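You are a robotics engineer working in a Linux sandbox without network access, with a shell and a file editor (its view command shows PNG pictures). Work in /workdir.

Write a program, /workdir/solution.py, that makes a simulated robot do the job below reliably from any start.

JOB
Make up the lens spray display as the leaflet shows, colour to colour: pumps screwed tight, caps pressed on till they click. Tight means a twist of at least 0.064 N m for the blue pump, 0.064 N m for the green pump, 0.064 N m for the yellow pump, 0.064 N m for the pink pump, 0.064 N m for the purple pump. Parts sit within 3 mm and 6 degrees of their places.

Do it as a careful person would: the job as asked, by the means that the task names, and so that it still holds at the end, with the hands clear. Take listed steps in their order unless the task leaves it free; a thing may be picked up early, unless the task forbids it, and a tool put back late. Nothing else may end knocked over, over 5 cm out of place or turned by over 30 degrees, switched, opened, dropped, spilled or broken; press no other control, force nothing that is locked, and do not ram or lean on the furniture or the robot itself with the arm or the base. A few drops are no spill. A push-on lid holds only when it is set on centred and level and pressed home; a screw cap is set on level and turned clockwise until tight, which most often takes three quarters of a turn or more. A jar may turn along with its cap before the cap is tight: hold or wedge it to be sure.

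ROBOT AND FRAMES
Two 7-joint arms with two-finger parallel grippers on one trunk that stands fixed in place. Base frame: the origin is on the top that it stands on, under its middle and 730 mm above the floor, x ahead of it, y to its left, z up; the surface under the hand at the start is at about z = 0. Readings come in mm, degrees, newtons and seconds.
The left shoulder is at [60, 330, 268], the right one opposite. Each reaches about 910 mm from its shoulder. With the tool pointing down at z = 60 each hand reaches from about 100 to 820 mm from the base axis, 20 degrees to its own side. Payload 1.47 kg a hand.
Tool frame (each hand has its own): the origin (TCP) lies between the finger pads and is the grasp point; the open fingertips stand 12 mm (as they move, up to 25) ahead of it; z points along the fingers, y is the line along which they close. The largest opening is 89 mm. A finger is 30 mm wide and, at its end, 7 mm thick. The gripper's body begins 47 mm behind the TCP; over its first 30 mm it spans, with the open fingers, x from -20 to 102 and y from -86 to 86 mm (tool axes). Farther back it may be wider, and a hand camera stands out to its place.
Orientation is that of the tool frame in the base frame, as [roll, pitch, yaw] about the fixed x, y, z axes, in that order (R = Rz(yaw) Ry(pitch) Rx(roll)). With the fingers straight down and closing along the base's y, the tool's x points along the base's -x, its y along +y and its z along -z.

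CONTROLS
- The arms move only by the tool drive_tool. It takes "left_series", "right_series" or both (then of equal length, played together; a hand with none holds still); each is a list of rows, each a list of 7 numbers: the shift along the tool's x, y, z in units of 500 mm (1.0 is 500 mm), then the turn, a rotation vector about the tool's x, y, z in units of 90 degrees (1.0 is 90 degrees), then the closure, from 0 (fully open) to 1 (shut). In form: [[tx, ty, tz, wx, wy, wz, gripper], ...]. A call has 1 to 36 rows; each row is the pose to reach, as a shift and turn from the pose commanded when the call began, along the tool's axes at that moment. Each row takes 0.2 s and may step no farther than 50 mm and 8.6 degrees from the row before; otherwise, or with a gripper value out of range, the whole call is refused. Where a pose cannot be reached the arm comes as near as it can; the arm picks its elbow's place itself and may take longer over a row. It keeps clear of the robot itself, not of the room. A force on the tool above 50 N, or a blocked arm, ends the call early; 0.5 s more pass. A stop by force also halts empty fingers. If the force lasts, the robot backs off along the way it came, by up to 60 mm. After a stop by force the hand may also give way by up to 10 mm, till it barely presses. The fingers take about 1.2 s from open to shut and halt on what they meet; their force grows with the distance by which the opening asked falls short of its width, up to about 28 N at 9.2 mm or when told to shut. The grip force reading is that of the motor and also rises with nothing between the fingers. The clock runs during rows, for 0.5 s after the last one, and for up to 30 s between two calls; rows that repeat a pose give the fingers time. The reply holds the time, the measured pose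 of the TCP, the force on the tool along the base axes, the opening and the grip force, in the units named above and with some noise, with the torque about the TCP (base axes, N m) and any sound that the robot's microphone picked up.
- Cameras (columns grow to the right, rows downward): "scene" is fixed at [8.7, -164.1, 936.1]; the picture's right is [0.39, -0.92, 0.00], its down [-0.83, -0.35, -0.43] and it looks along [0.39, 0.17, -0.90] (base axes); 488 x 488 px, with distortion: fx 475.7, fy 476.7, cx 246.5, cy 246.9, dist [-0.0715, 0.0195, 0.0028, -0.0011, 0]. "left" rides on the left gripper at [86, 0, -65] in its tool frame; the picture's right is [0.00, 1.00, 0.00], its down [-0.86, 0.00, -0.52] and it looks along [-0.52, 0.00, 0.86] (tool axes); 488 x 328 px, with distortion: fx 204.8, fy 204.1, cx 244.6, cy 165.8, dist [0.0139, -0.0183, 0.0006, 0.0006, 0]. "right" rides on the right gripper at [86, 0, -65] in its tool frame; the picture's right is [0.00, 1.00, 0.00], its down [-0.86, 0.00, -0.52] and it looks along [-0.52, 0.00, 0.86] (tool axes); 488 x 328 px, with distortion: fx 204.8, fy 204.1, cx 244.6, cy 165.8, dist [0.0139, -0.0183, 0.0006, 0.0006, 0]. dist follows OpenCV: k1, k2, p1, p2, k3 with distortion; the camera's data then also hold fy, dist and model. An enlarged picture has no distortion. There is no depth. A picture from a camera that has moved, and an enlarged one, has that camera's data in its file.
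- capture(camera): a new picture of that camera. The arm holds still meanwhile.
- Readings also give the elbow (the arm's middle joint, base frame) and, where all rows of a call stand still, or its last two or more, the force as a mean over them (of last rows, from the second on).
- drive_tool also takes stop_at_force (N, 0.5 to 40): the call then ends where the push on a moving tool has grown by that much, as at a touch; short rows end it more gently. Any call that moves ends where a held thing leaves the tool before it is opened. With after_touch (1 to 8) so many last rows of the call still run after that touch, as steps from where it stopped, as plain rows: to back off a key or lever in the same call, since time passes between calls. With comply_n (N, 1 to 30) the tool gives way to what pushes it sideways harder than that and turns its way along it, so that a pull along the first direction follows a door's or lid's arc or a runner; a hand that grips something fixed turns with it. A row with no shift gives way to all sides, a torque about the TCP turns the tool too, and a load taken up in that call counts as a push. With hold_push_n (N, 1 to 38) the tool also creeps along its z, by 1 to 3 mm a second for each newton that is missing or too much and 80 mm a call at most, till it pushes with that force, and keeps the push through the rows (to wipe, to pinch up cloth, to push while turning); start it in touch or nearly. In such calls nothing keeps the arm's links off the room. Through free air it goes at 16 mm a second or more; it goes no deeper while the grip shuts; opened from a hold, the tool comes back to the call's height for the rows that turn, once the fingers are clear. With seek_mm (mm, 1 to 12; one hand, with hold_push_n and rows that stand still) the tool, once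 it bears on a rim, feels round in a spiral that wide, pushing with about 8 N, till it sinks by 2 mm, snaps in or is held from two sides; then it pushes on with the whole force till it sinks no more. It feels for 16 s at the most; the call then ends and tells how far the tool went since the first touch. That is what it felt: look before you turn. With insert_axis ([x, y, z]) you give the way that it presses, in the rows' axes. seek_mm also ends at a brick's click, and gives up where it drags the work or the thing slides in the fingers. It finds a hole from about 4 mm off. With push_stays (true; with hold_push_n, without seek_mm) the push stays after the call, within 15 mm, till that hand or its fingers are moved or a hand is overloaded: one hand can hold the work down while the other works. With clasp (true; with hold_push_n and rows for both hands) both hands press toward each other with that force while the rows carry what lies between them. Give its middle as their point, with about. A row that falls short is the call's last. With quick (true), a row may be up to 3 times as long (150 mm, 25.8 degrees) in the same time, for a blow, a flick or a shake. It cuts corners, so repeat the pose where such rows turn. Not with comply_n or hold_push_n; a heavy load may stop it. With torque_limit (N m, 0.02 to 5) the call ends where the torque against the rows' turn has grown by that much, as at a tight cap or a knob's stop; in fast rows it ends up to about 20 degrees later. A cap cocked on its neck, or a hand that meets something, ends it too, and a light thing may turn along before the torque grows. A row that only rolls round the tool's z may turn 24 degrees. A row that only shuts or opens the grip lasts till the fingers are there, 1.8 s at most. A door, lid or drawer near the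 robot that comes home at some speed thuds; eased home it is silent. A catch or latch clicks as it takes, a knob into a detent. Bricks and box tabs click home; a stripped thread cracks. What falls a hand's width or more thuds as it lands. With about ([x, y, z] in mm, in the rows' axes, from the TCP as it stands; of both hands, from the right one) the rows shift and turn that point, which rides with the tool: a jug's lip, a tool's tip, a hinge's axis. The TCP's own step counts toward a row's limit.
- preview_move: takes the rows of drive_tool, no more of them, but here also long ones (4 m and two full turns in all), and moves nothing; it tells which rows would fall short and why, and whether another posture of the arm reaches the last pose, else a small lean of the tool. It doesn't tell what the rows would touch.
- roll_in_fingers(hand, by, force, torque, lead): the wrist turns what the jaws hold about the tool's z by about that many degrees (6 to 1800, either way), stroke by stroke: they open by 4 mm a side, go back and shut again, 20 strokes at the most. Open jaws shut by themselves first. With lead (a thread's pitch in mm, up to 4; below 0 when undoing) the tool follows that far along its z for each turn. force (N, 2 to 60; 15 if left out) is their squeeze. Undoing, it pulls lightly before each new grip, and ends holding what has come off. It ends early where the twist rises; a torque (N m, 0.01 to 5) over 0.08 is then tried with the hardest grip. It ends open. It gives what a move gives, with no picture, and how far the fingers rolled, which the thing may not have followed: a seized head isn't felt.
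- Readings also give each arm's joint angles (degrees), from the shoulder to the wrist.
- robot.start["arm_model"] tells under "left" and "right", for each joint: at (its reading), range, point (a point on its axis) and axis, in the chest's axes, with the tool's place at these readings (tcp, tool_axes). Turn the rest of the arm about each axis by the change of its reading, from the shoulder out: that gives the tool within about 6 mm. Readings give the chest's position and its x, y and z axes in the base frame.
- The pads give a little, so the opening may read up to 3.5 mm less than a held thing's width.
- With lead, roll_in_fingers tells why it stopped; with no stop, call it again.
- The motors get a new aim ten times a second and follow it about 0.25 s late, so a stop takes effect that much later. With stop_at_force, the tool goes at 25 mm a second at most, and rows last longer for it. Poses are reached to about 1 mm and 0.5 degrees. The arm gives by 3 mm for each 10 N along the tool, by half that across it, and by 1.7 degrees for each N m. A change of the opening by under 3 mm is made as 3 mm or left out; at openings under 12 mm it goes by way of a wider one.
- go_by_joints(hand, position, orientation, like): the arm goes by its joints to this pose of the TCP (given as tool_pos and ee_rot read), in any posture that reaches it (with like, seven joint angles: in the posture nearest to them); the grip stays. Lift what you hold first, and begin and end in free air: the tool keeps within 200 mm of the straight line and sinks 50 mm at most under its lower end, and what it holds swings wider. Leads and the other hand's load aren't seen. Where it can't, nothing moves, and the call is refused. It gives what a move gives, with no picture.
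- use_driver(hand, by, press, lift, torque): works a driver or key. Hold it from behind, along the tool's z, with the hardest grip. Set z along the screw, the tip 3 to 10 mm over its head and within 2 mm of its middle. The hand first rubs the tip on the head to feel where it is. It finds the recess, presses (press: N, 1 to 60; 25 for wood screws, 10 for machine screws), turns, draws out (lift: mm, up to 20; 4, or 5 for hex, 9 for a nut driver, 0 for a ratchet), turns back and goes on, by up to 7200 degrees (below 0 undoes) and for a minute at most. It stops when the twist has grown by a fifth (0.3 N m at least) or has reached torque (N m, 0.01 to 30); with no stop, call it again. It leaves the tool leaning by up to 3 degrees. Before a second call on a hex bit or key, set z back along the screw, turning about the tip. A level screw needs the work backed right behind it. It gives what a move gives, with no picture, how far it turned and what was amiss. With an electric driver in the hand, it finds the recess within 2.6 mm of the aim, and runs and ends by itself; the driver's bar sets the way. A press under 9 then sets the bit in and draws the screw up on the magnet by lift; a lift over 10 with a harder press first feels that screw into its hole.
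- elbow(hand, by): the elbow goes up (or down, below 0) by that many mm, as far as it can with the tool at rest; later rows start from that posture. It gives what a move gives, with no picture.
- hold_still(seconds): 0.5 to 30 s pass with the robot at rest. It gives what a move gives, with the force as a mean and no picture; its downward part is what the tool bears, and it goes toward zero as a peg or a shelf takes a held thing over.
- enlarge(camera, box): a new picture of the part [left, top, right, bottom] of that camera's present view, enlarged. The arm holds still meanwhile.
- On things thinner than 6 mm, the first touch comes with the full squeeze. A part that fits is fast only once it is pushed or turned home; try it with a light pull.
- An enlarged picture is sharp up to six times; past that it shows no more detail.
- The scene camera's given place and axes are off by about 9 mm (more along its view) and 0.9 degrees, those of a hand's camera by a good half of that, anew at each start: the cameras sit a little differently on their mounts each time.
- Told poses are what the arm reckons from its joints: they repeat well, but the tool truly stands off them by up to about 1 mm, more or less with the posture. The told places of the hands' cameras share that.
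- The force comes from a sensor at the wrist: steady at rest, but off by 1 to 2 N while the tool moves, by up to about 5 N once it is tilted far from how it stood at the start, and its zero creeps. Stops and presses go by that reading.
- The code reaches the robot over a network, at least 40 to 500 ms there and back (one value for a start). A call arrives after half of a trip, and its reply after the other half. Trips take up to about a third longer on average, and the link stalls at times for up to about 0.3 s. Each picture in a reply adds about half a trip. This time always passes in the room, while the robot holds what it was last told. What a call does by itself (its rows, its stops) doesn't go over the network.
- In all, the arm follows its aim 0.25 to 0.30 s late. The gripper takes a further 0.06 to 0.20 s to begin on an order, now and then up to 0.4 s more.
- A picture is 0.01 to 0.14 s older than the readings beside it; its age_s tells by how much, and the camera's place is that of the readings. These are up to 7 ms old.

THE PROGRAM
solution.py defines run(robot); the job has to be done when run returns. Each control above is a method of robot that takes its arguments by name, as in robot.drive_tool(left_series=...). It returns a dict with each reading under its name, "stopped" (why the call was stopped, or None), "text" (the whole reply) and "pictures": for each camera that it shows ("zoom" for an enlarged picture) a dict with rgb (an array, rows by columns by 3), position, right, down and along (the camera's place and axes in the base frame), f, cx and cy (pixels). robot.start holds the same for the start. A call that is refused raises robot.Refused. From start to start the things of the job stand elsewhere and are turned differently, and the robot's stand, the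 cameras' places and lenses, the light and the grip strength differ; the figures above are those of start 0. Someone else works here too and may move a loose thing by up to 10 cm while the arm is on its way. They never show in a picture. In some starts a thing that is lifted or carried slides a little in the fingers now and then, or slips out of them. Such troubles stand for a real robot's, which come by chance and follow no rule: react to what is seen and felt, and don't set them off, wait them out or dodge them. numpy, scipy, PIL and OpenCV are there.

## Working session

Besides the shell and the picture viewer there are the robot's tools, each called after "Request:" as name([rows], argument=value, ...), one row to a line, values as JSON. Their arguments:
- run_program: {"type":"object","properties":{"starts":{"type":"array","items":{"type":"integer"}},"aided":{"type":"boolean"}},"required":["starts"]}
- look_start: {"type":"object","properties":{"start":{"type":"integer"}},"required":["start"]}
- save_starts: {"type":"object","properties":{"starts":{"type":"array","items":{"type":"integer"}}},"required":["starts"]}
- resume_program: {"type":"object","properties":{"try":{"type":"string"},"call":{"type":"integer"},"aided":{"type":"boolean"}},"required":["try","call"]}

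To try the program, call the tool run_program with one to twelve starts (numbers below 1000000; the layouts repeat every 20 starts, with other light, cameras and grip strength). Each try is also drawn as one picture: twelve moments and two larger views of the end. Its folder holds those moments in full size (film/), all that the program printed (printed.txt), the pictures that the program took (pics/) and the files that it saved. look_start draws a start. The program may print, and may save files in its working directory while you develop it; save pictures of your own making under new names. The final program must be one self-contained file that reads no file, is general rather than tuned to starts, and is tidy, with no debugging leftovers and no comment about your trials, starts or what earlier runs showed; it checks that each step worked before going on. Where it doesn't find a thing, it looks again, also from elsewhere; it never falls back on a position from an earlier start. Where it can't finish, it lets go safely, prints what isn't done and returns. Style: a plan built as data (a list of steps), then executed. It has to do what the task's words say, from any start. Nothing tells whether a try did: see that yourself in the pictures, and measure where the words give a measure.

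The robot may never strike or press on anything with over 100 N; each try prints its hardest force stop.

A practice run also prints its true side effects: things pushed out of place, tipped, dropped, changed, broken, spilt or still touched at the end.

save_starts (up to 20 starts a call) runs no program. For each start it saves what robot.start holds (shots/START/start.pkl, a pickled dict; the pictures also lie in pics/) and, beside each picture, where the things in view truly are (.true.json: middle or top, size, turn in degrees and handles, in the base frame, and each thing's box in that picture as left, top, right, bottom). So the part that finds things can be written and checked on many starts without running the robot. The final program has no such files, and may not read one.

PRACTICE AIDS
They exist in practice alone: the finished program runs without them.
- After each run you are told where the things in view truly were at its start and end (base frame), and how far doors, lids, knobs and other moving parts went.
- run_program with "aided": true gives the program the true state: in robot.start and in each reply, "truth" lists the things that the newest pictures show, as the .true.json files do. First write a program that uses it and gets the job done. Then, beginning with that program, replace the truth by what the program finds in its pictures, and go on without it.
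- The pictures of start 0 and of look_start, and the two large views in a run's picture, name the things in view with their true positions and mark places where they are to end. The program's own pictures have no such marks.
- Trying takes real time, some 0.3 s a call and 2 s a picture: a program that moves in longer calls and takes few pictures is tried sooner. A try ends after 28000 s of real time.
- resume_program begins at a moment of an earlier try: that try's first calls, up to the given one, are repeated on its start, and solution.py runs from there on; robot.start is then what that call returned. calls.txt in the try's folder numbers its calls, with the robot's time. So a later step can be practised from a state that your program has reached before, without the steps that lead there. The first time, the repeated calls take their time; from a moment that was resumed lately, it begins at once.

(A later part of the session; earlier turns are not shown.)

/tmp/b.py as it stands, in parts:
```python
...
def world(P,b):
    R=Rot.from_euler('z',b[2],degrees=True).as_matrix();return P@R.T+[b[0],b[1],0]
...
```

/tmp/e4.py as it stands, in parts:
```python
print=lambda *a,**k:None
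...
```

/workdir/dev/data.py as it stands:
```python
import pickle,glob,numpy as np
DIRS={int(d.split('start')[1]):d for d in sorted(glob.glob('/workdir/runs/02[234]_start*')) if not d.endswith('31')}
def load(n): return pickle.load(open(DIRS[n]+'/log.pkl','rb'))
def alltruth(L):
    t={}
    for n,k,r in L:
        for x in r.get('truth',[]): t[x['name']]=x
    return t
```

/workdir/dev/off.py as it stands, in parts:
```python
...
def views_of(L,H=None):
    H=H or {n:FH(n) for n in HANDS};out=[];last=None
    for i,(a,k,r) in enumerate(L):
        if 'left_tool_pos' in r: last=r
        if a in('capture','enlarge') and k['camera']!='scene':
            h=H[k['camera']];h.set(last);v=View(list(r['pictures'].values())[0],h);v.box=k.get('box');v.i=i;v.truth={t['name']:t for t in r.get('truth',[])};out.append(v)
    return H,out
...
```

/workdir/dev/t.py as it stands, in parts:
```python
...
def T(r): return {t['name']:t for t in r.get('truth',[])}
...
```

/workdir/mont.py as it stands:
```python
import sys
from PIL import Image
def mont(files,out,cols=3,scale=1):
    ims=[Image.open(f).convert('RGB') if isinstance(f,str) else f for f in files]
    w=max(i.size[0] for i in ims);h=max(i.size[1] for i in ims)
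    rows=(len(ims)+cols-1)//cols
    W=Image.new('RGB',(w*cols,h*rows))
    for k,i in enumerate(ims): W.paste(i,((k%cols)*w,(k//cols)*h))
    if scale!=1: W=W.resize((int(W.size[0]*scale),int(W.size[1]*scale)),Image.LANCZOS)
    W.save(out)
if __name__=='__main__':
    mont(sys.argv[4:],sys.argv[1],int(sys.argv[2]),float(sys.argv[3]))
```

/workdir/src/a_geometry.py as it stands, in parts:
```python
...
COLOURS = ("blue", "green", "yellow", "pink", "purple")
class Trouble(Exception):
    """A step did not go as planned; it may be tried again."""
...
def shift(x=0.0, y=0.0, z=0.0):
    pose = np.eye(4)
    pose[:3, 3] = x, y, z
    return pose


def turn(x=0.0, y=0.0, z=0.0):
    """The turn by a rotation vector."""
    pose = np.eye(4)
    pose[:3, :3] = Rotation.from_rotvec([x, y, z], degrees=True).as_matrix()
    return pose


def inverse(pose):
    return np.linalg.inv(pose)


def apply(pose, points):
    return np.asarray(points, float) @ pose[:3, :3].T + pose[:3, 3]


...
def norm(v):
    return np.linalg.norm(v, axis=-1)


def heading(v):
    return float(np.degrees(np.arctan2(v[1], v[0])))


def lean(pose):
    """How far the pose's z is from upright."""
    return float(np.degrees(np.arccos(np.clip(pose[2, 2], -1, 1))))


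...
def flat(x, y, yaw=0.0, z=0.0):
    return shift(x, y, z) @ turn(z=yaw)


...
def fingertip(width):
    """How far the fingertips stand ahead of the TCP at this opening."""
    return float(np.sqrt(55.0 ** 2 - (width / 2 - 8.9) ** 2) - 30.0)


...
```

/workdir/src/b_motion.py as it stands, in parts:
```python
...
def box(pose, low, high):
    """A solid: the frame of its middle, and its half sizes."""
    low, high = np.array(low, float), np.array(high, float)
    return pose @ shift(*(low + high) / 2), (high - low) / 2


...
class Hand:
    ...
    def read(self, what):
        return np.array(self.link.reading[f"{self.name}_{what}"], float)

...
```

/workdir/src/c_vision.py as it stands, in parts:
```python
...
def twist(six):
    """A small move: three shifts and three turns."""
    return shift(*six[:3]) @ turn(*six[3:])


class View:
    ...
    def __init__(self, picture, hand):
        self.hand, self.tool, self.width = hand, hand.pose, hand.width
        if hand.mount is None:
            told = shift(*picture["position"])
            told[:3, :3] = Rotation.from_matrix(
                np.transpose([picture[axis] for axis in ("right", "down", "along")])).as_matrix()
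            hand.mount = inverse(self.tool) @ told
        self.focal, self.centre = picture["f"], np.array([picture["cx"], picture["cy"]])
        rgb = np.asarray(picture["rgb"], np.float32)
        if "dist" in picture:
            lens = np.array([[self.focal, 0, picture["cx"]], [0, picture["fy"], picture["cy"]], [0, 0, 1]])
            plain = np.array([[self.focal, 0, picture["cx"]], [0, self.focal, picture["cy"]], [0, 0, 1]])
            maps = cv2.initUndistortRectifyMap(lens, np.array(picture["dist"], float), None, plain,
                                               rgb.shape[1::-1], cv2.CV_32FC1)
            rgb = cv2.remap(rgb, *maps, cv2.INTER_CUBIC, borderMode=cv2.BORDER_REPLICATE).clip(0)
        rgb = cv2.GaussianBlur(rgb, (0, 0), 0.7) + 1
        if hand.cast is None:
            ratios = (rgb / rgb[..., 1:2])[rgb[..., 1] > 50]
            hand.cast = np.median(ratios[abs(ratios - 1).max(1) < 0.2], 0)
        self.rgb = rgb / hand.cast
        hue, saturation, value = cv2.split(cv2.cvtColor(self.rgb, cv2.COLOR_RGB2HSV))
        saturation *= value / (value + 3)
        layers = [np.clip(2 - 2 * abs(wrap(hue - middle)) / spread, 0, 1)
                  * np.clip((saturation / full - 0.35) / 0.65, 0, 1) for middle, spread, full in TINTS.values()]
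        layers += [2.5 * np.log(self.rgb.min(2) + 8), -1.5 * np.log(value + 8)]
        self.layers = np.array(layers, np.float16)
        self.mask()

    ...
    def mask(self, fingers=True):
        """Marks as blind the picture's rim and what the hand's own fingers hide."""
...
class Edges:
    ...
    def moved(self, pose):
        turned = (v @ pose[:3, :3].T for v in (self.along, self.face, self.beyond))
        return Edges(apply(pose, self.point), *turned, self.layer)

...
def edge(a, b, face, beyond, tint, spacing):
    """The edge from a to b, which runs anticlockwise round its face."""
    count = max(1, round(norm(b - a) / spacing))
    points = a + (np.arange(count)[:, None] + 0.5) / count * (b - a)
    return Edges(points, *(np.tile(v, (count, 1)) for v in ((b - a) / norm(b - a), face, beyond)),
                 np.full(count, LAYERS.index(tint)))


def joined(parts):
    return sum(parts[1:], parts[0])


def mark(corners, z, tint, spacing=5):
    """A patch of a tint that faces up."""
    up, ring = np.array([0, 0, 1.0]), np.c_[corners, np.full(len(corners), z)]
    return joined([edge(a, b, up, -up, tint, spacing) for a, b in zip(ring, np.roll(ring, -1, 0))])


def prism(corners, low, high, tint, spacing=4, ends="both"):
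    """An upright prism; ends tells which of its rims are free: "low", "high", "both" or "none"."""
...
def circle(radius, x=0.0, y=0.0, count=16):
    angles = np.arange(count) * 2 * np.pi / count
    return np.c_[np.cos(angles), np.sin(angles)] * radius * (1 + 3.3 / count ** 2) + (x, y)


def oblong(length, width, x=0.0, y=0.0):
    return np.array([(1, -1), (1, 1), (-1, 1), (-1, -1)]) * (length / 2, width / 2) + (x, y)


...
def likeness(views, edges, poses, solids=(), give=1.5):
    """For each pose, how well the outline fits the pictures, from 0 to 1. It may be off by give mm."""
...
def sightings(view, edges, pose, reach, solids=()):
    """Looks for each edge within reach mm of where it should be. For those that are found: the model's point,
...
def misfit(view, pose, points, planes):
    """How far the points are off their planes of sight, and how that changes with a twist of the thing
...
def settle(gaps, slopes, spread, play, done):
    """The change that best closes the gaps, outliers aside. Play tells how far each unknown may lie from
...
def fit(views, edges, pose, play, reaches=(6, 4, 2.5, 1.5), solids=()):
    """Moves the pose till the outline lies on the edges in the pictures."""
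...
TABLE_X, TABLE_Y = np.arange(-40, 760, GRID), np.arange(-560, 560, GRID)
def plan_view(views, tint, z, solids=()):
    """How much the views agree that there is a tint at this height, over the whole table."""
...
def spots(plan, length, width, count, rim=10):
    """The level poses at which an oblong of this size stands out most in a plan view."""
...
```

View /workdir/pics/a.png

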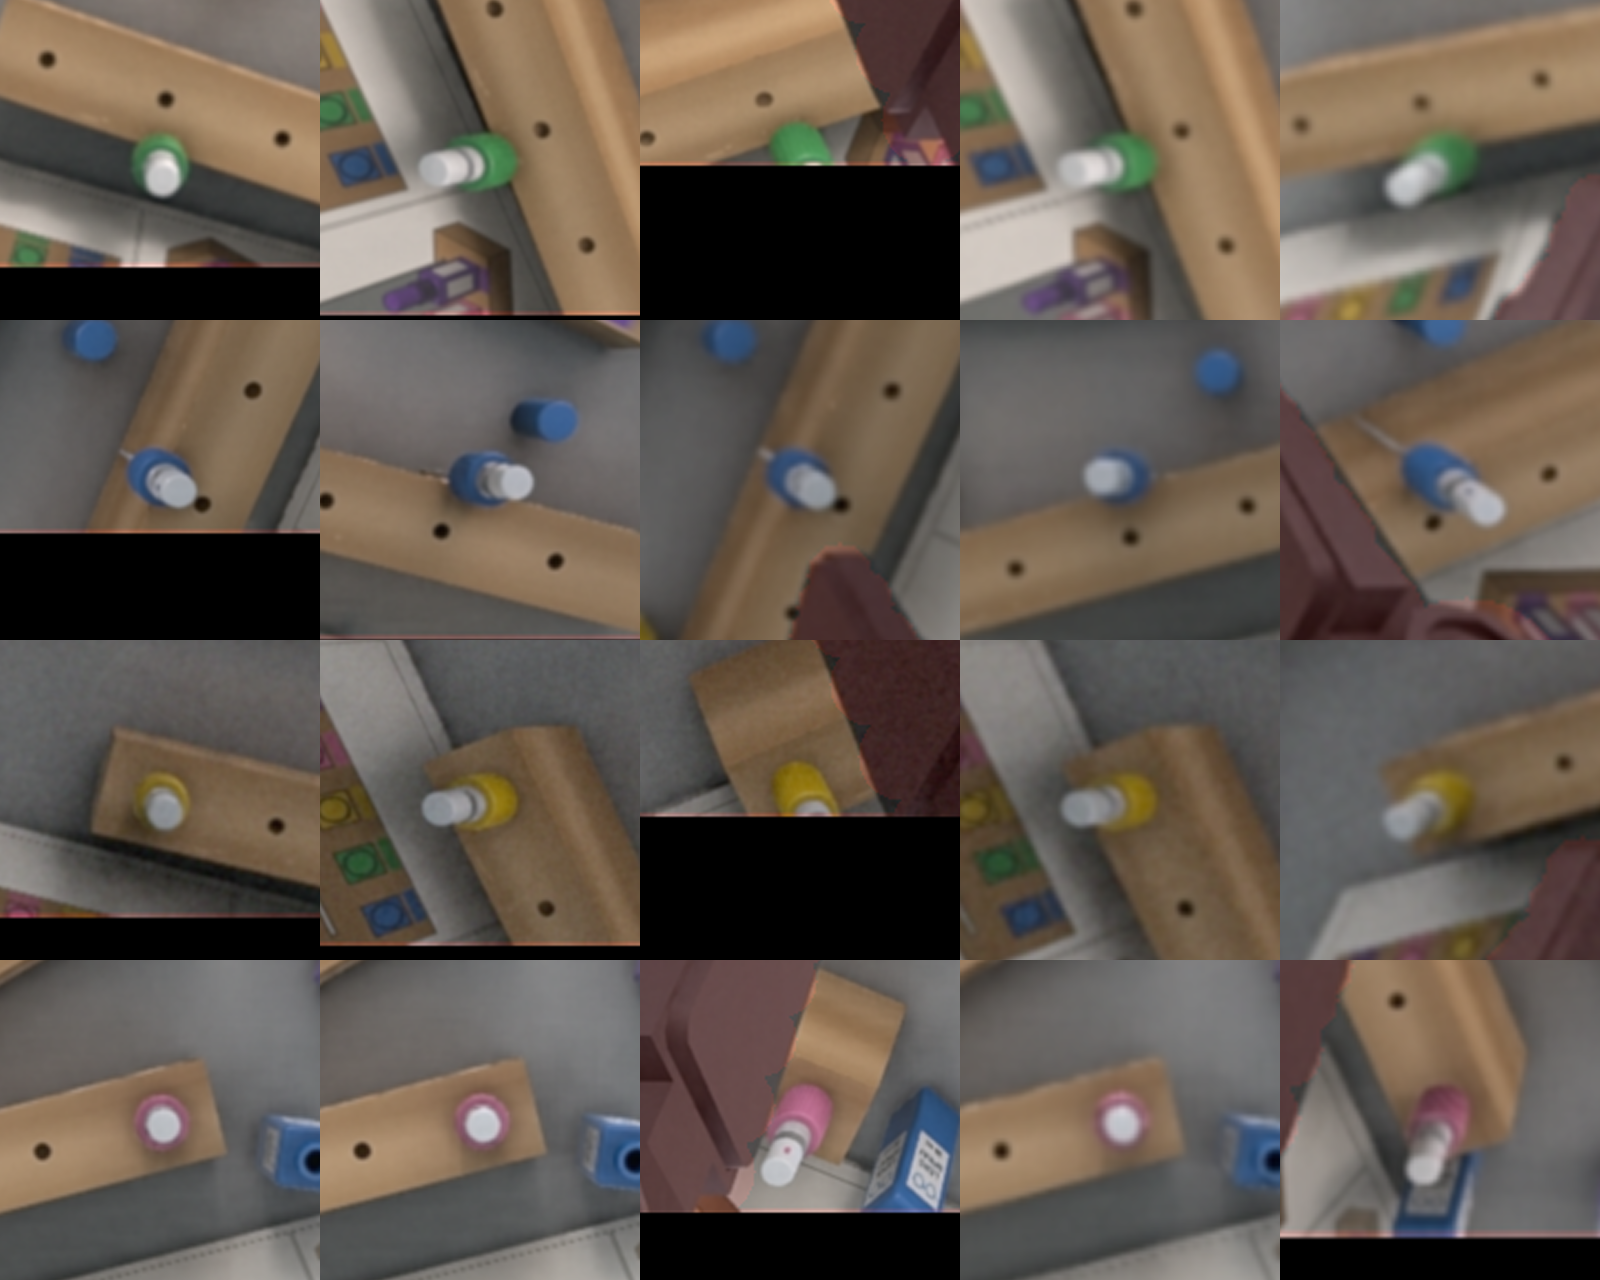

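```bash
cd /workdir; cat > src/d_models.py <<'E'


# ---------------------------------------------------------------- the things

# A part's z is its axis. Its origin is the middle of its foot; for a pump, of its collar's foot.
BOTTLE_HEIGHT = 77.0
SHOULDER = 66.0
COLLAR_HEIGHT = 16.0
TUBE_LENGTH = 48.5
BLOCK_HEIGHT = 28.0
HOLDER_HEIGHT = 56.0
CARD_HEIGHT = 160.0

# Places in the block's frame.
POCKETS = {colour: shift(50.0 * (k - 2), -12, 8) for k, colour in enumerate(COLOURS)}
SLOT = shift(0, 27, 8)

LEAFLET_SHEET = shift(z=5.5) @ turn(x=60)

# What each kind of thing fills: boxes by their frame and their low and high corners.
BULK = {
    "block": [(shift(), (-130, -40, 0), (130, 40, BLOCK_HEIGHT))],
    "holder": [(shift(), (-135, -22, 0), (135, 22, HOLDER_HEIGHT))],
    "stand": [(shift(), (-110, -20, 0), (110, 20, 20))],
    "card": [(shift(), (-100, -1.5, 0), (100, 1.5, CARD_HEIGHT))],
    "leaflet": [(LEAFLET_SHEET, (-210, 0, -8), (210, 297, 0)), (shift(), (-210, 30, 0), (210, 193, 40)),
                (shift(), (-210, 90, 0), (210, 193, 150))],
    "bottle": [(shift(), (-14, -14, 0), (14, 14, SHOULDER)), (shift(), (-8, -8, SHOULDER), (8, 8, BOTTLE_HEIGHT))],
    "pump": [(shift(), (-11.5, -11.5, 0), (11.5, 11.5, COLLAR_HEIGHT)), (shift(), (-7.5, -7.5, 0), (7.5, 7.5, 34)),
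             (shift(), (-1.5, -1.5, -TUBE_LENGTH), (1.5, 1.5, 0))],
    "cap": [(shift(), (-10, -10, 0), (10, 10, 24))],
}


def rod(radius, low, high, tint, ends="both", spacing=4):
    return prism(circle(radius, count=16 if radius > 3 else 8), low, high, tint, spacing, ends)


@lru_cache(maxsize=None)
def outline(kind, colour=None):
    """The edges by which a thing is known in pictures."""
    if kind == "block":
        parts = [prism(oblong(260, 80), 0, BLOCK_HEIGHT, "wood", 16),
                 mark(oblong(203, 4.4, *SLOT[:2, 3]), BLOCK_HEIGHT, "dark", 8)]
        for tint, pocket in POCKETS.items():
            parts += [mark(oblong(29, 29, *pocket[:2, 3]), BLOCK_HEIGHT, "dark", 4),
                      mark(oblong(29, 9, pocket[0, 3], -33.5), BLOCK_HEIGHT, tint, 6)]
    elif kind == "holder":
        parts = [mark(circle(3, 55 * k, count=8), HOLDER_HEIGHT, "dark") for k in range(-2, 3)]
        parts.append(prism(oblong(270, 44), 0, HOLDER_HEIGHT, "wood", 12))
    elif kind == "stand":
        parts = [prism(oblong(220, 40), 0, 20, "wood", 10)]
    elif kind == "card":
        face = joined([mark(oblong(200, 48, 0, 136), 1.5, "navy", 6), mark(oblong(200, 92, 0, 66), 1.5, "white", 12),
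                       mark(circle(18, -21, 80), 1.5, "dark"), mark(circle(18, 21, 80), 1.5, "dark")]).moved(turn(x=90))
        parts = [face, face.moved(turn(z=180)), mark(oblong(200, 3), CARD_HEIGHT, "white", 8)]
    elif kind == "leaflet":
        parts = [mark(oblong(420, 297, 0, 148.5), 0, "white", 12).moved(LEAFLET_SHEET)]
    elif kind == "bottle":
        corners = np.vstack([apply(turn(z=90 * k), [(13.8, 12.2, 0), (12.2, 13.8, 0)])[:, :2] for k in range(4)])
        label = mark(oblong(19.6, 32.4), 14.05, "white", 4).moved(shift(z=41.8) @ turn(x=90))
        parts = [prism(corners, 0.8, 64.5, colour, 5), rod(7.8, 70, BOTTLE_HEIGHT, colour, "high"),
                 mark(circle(5.3), BOTTLE_HEIGHT, "dark")] + [label.moved(turn(z=90 * k)) for k in range(4)]
    elif kind == "pump":
        parts = [rod(11.7, 0, COLLAR_HEIGHT, colour), rod(7.8, 17, 21.3, "white", "none"),
                 rod(7.1, 23.8, 34, "white", "high"), rod(1.5, -TUBE_LENGTH, -5, "white", "none", 6)]
    else:
        parts = [rod(10, 0, 24, colour)]
    return joined(parts)


CAP_MOUTH = mark(circle(8.3), 0, "dark").moved(turn(x=180))
CAP_FLIPPED = shift(z=24) @ turn(x=180)


def finger_edges(width):
    """Those edges of the two open fingers that stand out against the background."""
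    tip, pad, (x, y, _) = fingertip(width), width / 2, np.eye(3)
    lines = [((15, pad + 6.3, tip - 1.4), (15, pad + 2.7, tip - 1.4), x, 0.5),
             ((15, pad + 7, tip - 11), (15, pad + 7, tip - 3), x, 1.5),
             ((10, pad, tip - 2), (-10, pad, tip - 2), -y, 3), ((-15, pad, tip - 6), (-15, pad, tip - 26), -y, 3)]
    mirror = np.array([1, -1, 1])
    lines += [(b * mirror, a * mirror, face * mirror, spacing) for a, b, face, spacing in lines]
    return joined([edge(np.array(a), np.array(b), face, -face, "dark", spacing) for a, b, face, spacing in lines])


@dataclass(eq=False)
class Thing:
    kind: str
    colour: str = None
    pose: np.ndarray = None

    def __str__(self):
        return f"{self.colour or ''} {self.kind}".strip()

    @property
    def edges(self):
        return outline(self.kind, self.colour)

    def solids(self, pose=None):
        pose = self.pose if pose is None else pose
        return [] if pose is None else [box(pose @ frame, low, high) for frame, low, high in BULK[self.kind]]
E
cat > src/e_finding.py <<'E'


# ---------------------------------------------------------------- finding things

ON_TABLE = (20, 20, 0, 0, 0, 20)


@dataclass
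class Stance:
    """A way in which a part can rest: its pose over a spot of the table, the height at which its colour shows,
    the turns that differ, and the play that it has."""
    rest: np.ndarray
    height: float
    yaws: range
    play: tuple = ON_TABLE


STANCES = {
    "bottle": [Stance(shift(), 66, range(0, 90, 15)), Stance(shift(-36, 0, 14) @ turn(y=90), 20, range(0, 360, 10))],
    "pump": [Stance(shift(-8, 0, 11.7) @ turn(y=90), 12, range(0, 360, 10), (20, 20, 0.2, 0, 1, 20)),
             Stance(shift(z=HOLDER_HEIGHT), HOLDER_HEIGHT + 8, range(1))],
    "cap": [Stance(shift(), 14, range(1)), Stance(shift(-12, 0, 10) @ turn(y=90), 12, range(0, 180, 15))],
}


def around(pose, far, step, yaws=(0,)):
    """Level poses on a grid round a pose."""
    span = np.arange(-far, far + step / 2, step)
    return np.array([pose @ shift(x, y) for x, y in product(span, span)])[:, None] @ [turn(z=yaw) for yaw in yaws]


def match(views, edges, guesses, play=ON_TABLE, solids=(), give=3.0):
    """Fits the outline, beginning at the best of the guesses; gives how well it then fits, and its pose."""
    guesses = np.reshape(guesses, (-1, 4, 4))
    rough = [view for view in views if view.wide] or views
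    scores = likeness(rough, edges, guesses, solids, give)
    if scores.max() < 0.06:
        return 0.0, guesses[0]
    pose = fit(views, edges, guesses[scores.argmax()], play, (2 * give, give, 2, 1.5), solids)
    return likeness(views, edges, pose[None], solids)[0], pose


def best(matches):
    return max(matches, key=lambda found: found[0], default=(0.0, None))


def calibrate(views, block):
    """Finds how the cameras sit on the hands, from how they see the block and the open fingers.

    Takes a guess at the block's pose and gives a better one."""
    edges, seen = outline("block"), []
    for view in views:
        score, pose = match([view], edges, around(block, 20, 5, (-3, 0, 3)), (20, 20, 10, 1.5, 1.5, 20))
        if score > 0.5:
            seen.append((view, *sightings(view, edges, pose, 2)))
    hands = list(dict.fromkeys(view.hand for view in views))
    if any(sum(view.hand is hand for view, *_ in seen) < 2 for hand in hands):
        raise Trouble("the block is not seen well enough")
    play = np.r_[50, 50, 0.2, 0, 0, 50, np.tile((6, 6, 6, 0.6, 0.6, 0.6), len(hands))]
    done = np.zeros(len(play))
    for view in views:
        view.mask(fingers=False)
    for reach in (0, 0, 6, 4, 2, 1.5):
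        fingers = [(view, *sightings(view, finger_edges(view.width), view.tool, reach)) for view in views if reach]
        rows = []
        for k, (view, points, planes, spread) in enumerate(seen + fingers):
            on_block = k < len(seen)
            gaps, by_thing, by_camera = misfit(view, block if on_block else view.tool, points, planes)
            slopes = np.hstack([by_thing * on_block] + [by_camera * (hand is view.hand) for hand in hands])
            rows.append((gaps, slopes, np.hypot(spread, 3 if on_block else reach / 8)))
        change = settle(*map(np.concatenate, zip(*rows)), play, done)
        done, block = done + change, block @ twist(change[:6])
        for hand, step in zip(hands, change[6:].reshape(-1, 6)):
            hand.mount = hand.mount @ twist(step)
    for view in views:
        view.mask()
    return block


def find_block(views, solids=()):
    plan = plan_view(views, "wood", BLOCK_HEIGHT - 8)
    return best(match(views, outline("block"), around(spot, 10, 5, (0, 180)), solids=solids, give=4)
                for spot in spots(plan, 260, 80, 4))


def find_holder(views):
    plan = plan_view(views, "wood", HOLDER_HEIGHT)
    return best(match(views, outline("holder"), around(spot, 8, 4), give=4) for spot in spots(plan, 270, 44, 3))


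def find_card(views):
    plan = plan_view(views, "navy", 136)
    return best(match(views, outline("card"), around(spot @ shift(z=3), 40, 8, (-4, 0, 4)), (20, 20, 0, 2, 0, 20), give=4)
                for spot in spots(plan, 200, 24, 3))


def find_leaflets(views):
    """The leaflets that lean at the back of the table."""
    guesses = around(shift(550, 0), 0, 1, (-94, -90, -86)).reshape(1, -1, 4, 4)
    guesses = (np.array([shift(x, y) for x in range(-120, 130, 10) for y in range(-300, 760, 12)])[:, None] @ guesses)
    guesses = guesses.reshape(-1, 4, 4)
    scores = likeness([view for view in views if view.wide], outline("leaflet"), guesses, give=7)
    found = []
    for _ in range(2):
        score, pose = best(match(views, outline("leaflet"), guesses[k], give=8) for k in np.argsort(-scores)[:6])
        if score > 0.4:
            found.append(pose)
        scores[abs(guesses[:, 1, 3] - pose[1, 3]) < 400] = -1
    return found


def find_clutter(views, known, leaflets):
    """Solids over the wooden racks that are no part of this job. A rack by a leaflet holds tall things."""
    plan = np.minimum(plan_view(views, "wood", 8), plan_view(views, "wood", 24)) > 0.5
    x, y = np.meshgrid(TABLE_X, TABLE_Y)
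    points = np.stack([x, y, np.full(x.shape, 10)], -1)
    plan &= (x > 120) & (y > -380)
    for pose, half in known:
        plan &= (abs(apply(inverse(pose), points)) > half + 22).any(-1)
    plan = cv2.morphologyEx(plan.astype(np.uint8), cv2.MORPH_CLOSE, np.ones((13, 3)))
    racks = [((TABLE_X[c] - 6, TABLE_Y[r] - 6), (TABLE_X[c + w - 1] + 6, TABLE_Y[r + h - 1] + 6))
             for c, r, w, h, area in cv2.connectedComponentsWithStats(plan)[2][1:] if area > 100 and h > 20]
    solids = []
    for (left, near), (right, far) in racks:
        far += 300 * (far > TABLE_Y[-5])
        tall = any(abs(pose[0, 3] - right) < 45 for pose in leaflets)
        solids.append(box(shift(), (left, near, 0), (right, far, HOLDER_HEIGHT if tall else 32)))
        if tall:
            solids.append(box(shift(), (left, near + 20, 0), (right + 20, far, 175)))
    if len(racks) > 1:
        solids.append(box(shift(), (*np.min([low for low, _ in racks], 0), 0), (*np.max([high for _, high in racks], 0), 15)))
    return solids


def find_part(views, part, solids, others=(), stances=None, near=None):
    """The best match for a part, away from the other things of its colour, and within reach of near if given."""
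    rough = [view for view in views if view.wide] or views
    found = []
    for stance in stances or STANCES[part.kind]:
        edges = part.edges.moved(stance.rest)
        for spot in spots(plan_view(rough, part.colour, stance.height, solids), 22, 22, 6):
            if near is not None and norm(spot[:2, 3] - near[:2, 3]) > 160:
                continue
            score, pose = match(views, edges, around(spot, 3, 3, stance.yaws), stance.play, solids, 2.5)
            if not any(inside(other.solids(), apply(pose, (0, 0, stance.height)), 4) for other in others):
                found.append((score, pose @ stance.rest))
    score, pose = best(found)
    if part.kind == "cap" and score:
        mouths = likeness(views, CAP_MOUTH, np.array([pose, pose @ CAP_FLIPPED]), solids)
        if mouths[1] > mouths[0] + 0.25 * (lean(pose) < 45):
            pose = pose @ CAP_FLIPPED
    return score, pose


def inside(solids, point, margin=0.0):
    return any((abs(apply(inverse(pose), point)) < half + margin).all() for pose, half in solids)
E
python3 - <<'E'
s=open('/workdir/src/c_vision.py').read()
s=s.replace("        self.hand, self.tool, self.width = hand, hand.pose, hand.width\n","        self.hand, self.tool, self.width = hand, hand.pose, hand.width\n        self.wide = \"dist\" in picture\n").replace('''        if "dist" in picture:''','''        if self.wide:''')
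open('/workdir/src/c_vision.py','w').write(s)
E
cat > /tmp/t11.py <<'E'
exec(open('/workdir/dev/off.py').read())
WORLD={};ims=[]
for n in sorted(DIRS):
    L=load(n);H,V=views_of(L);T=alltruth(L);V=[v for v in V if v.box is None or v.box[1]==0];t0=time.time()
    s,b=find_block(V);b=calibrate(V,b)
    hs,h=find_holder(V);cs,c=find_card(V);ls=find_leaflets(V)
    th=[Thing('block',None,b),Thing('holder',None,h),Thing('card',None,c),Thing('stand',None,flat(*c[:2,3],heading(c[:,0])))]+[Thing('leaflet',None,l) for l in ls]
    S=[s for t in th for s in t.solids()];cl=find_clutter(V,S,ls);out=[];t1=time.time()
    for kind in ('bottle','pump','cap'):
      for c in COLOURS:
        p=Thing(kind,c);s,p.pose=find_part(V,p,S,[t for t in th if t.colour==c]);th.append(p);t=T.get(f'{c} {kind}')
        e=norm(apply(p.pose,[0,0,dict(bottle=38.5,pump=-7.25,cap=12)[kind]])-t['centre']) if t else 0
        if e>2.5 or s<.45 or abs(lean(p.pose)-(t['tilt'] if t else 0))>5: out.append(f'{p} {s:.2f} {e:.1f} {lean(p.pose):.0f}')
    print(n,round(t1-t0),round(time.time()-t1),[(l[:2,3].round().tolist(),round(heading(l[:,0]))) for l in ls],len(cl),out,flush=True)
    WORLD[n]=([(t.kind,t.colour,t.pose) for t in th],cl)
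    im=np.full((330,240,3),255,np.uint8)
    for (p,hf),col in [(s,(150,150,150)) for s in cl]+[(s,dict(blue=(0,0,255),green=(0,160,0),yellow=(200,180,0),pink=(255,80,160),purple=(120,0,200)).get(t.colour,(0,0,0))) for t in th for s in t.solids()]:
        q=apply(p,np.array(list(product(*[(-a,a) for a in hf]))));u=np.c_[q[:,0]*.33,(560-q[:,1])*.33]
        cv2.polylines(im,[cv2.convexHull((u*16).astype(np.int32))],True,col,1,cv2.LINE_AA,4)
    cv2.putText(im,str(n),(0,15),0,.5,(0,0,0));ims.append(Image.fromarray(im))
pickle.dump(WORLD,open('/workdir/dev/world.pkl','wb'));mont(ims,'pics/a.png',7,1.15)
E
python3 /tmp/t11.py
```

```text
20 4 32 [([577.0, 525.0], -90), ([580.0, -75.0], -91)] 5 []
21 4 28 [([585.0, 80.0], -90), ([575.0, 625.0], -90)] 5 ['blue pump 0.73 2.8 91']
22 4 32 [([519.0, -46.0], -89), ([525.0, 575.0], -90)] 4 []
23 4 34 [([528.0, 80.0], -90), ([530.0, 625.0], -90)] 5 []
24 4 32 [([528.0, 80.0], -90), ([528.0, 625.0], -90)] 5 []
25 4 31 [([580.0, 69.0], -89), ([576.0, 625.0], -90)] 5 []
26 4 31 [([533.0, 66.0], -90), ([528.0, 626.0], -90)] 5 []
27 4 34 [([575.0, 112.0], -89), ([578.0, 625.0], -90)] 5 []
28 4 34 [([575.0, 69.0], -90), ([576.0, 625.0], -90)] 5 []
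29 4 34 [([526.0, 80.0], -90), ([525.0, 625.0], -90)] 5 []
30 4 36 [([581.0, -8.0], -91), ([577.0, 524.0], -90)] 5 []
32 4 33 [([578.0, -20.0], -90), ([578.0, 526.0], -90)] 5 []
33 4 34 [([570.0, -29.0], -91), ([576.0, 625.0], -90)] 5 []
34 4 29 [([577.0, -21.0], -90), ([579.0, 524.0], -90)] 5 []
35 4 29 [([577.0, 525.0], -90), ([577.0, -20.0], -90)] 5 []
Still running in the background as job /tmp/bash_jobs.1000/fd9ef3adb22b (pid 4045).
```

View /workdir/pics/a.png

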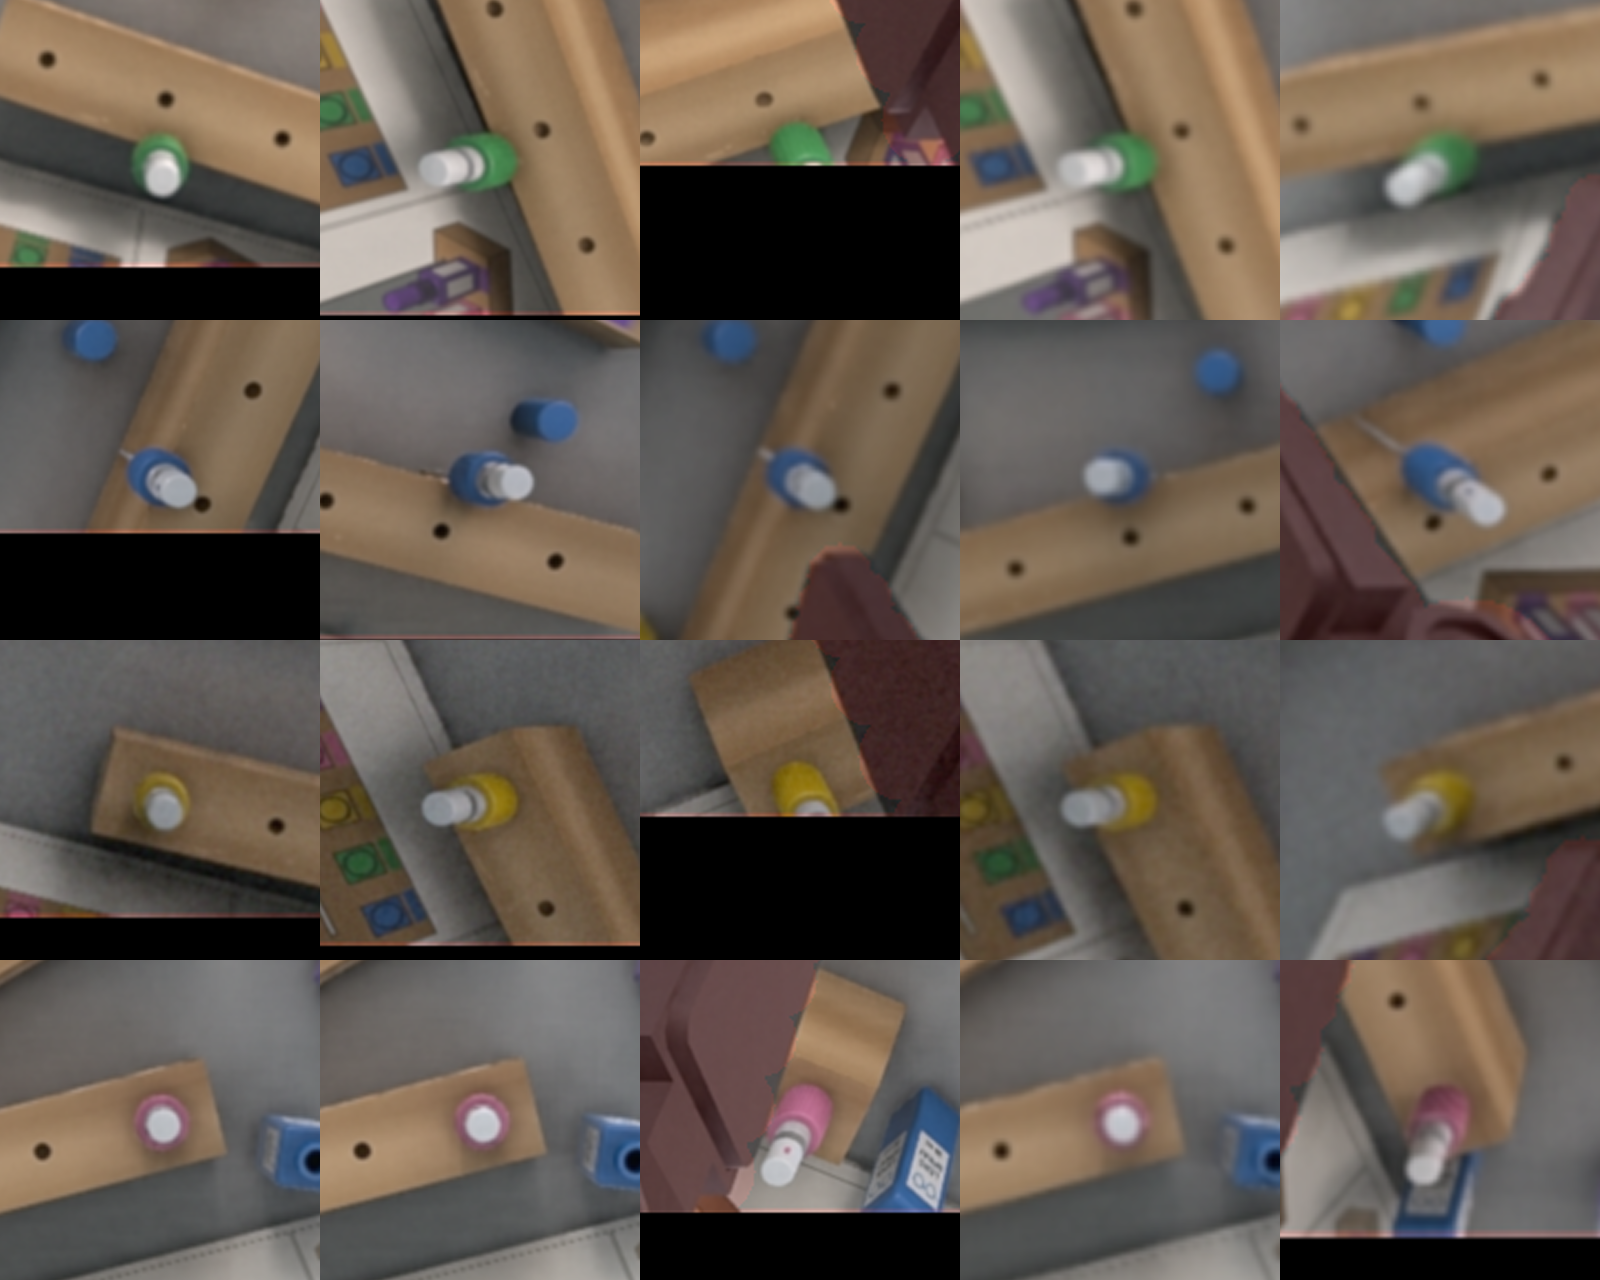

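```bash
tail -4 /tmp/bash_jobs.1000/fd9ef3adb22b/stdout; cd /workdir; python3 - <<'E'
from PIL import Image
im=Image.open('pics/a.png');print(im.size)
E
```

```text
36 4 30 [([533.0, 55.0], -91), ([528.0, 624.0], -90)] 5 ['pink cap 0.70 2.5 0']
37 4 32 [([577.0, -20.0], -90), ([578.0, 524.0], -90)] 5 []
38 4 30 [([578.0, 80.0], -90), ([578.0, 625.0], -90)] 4 []
39 4 32 [([577.0, 14.0], -91), ([575.0, 575.0], -90)] 5 ['blue bottle 0.43 0.8 0']
(1931, 1138)
```

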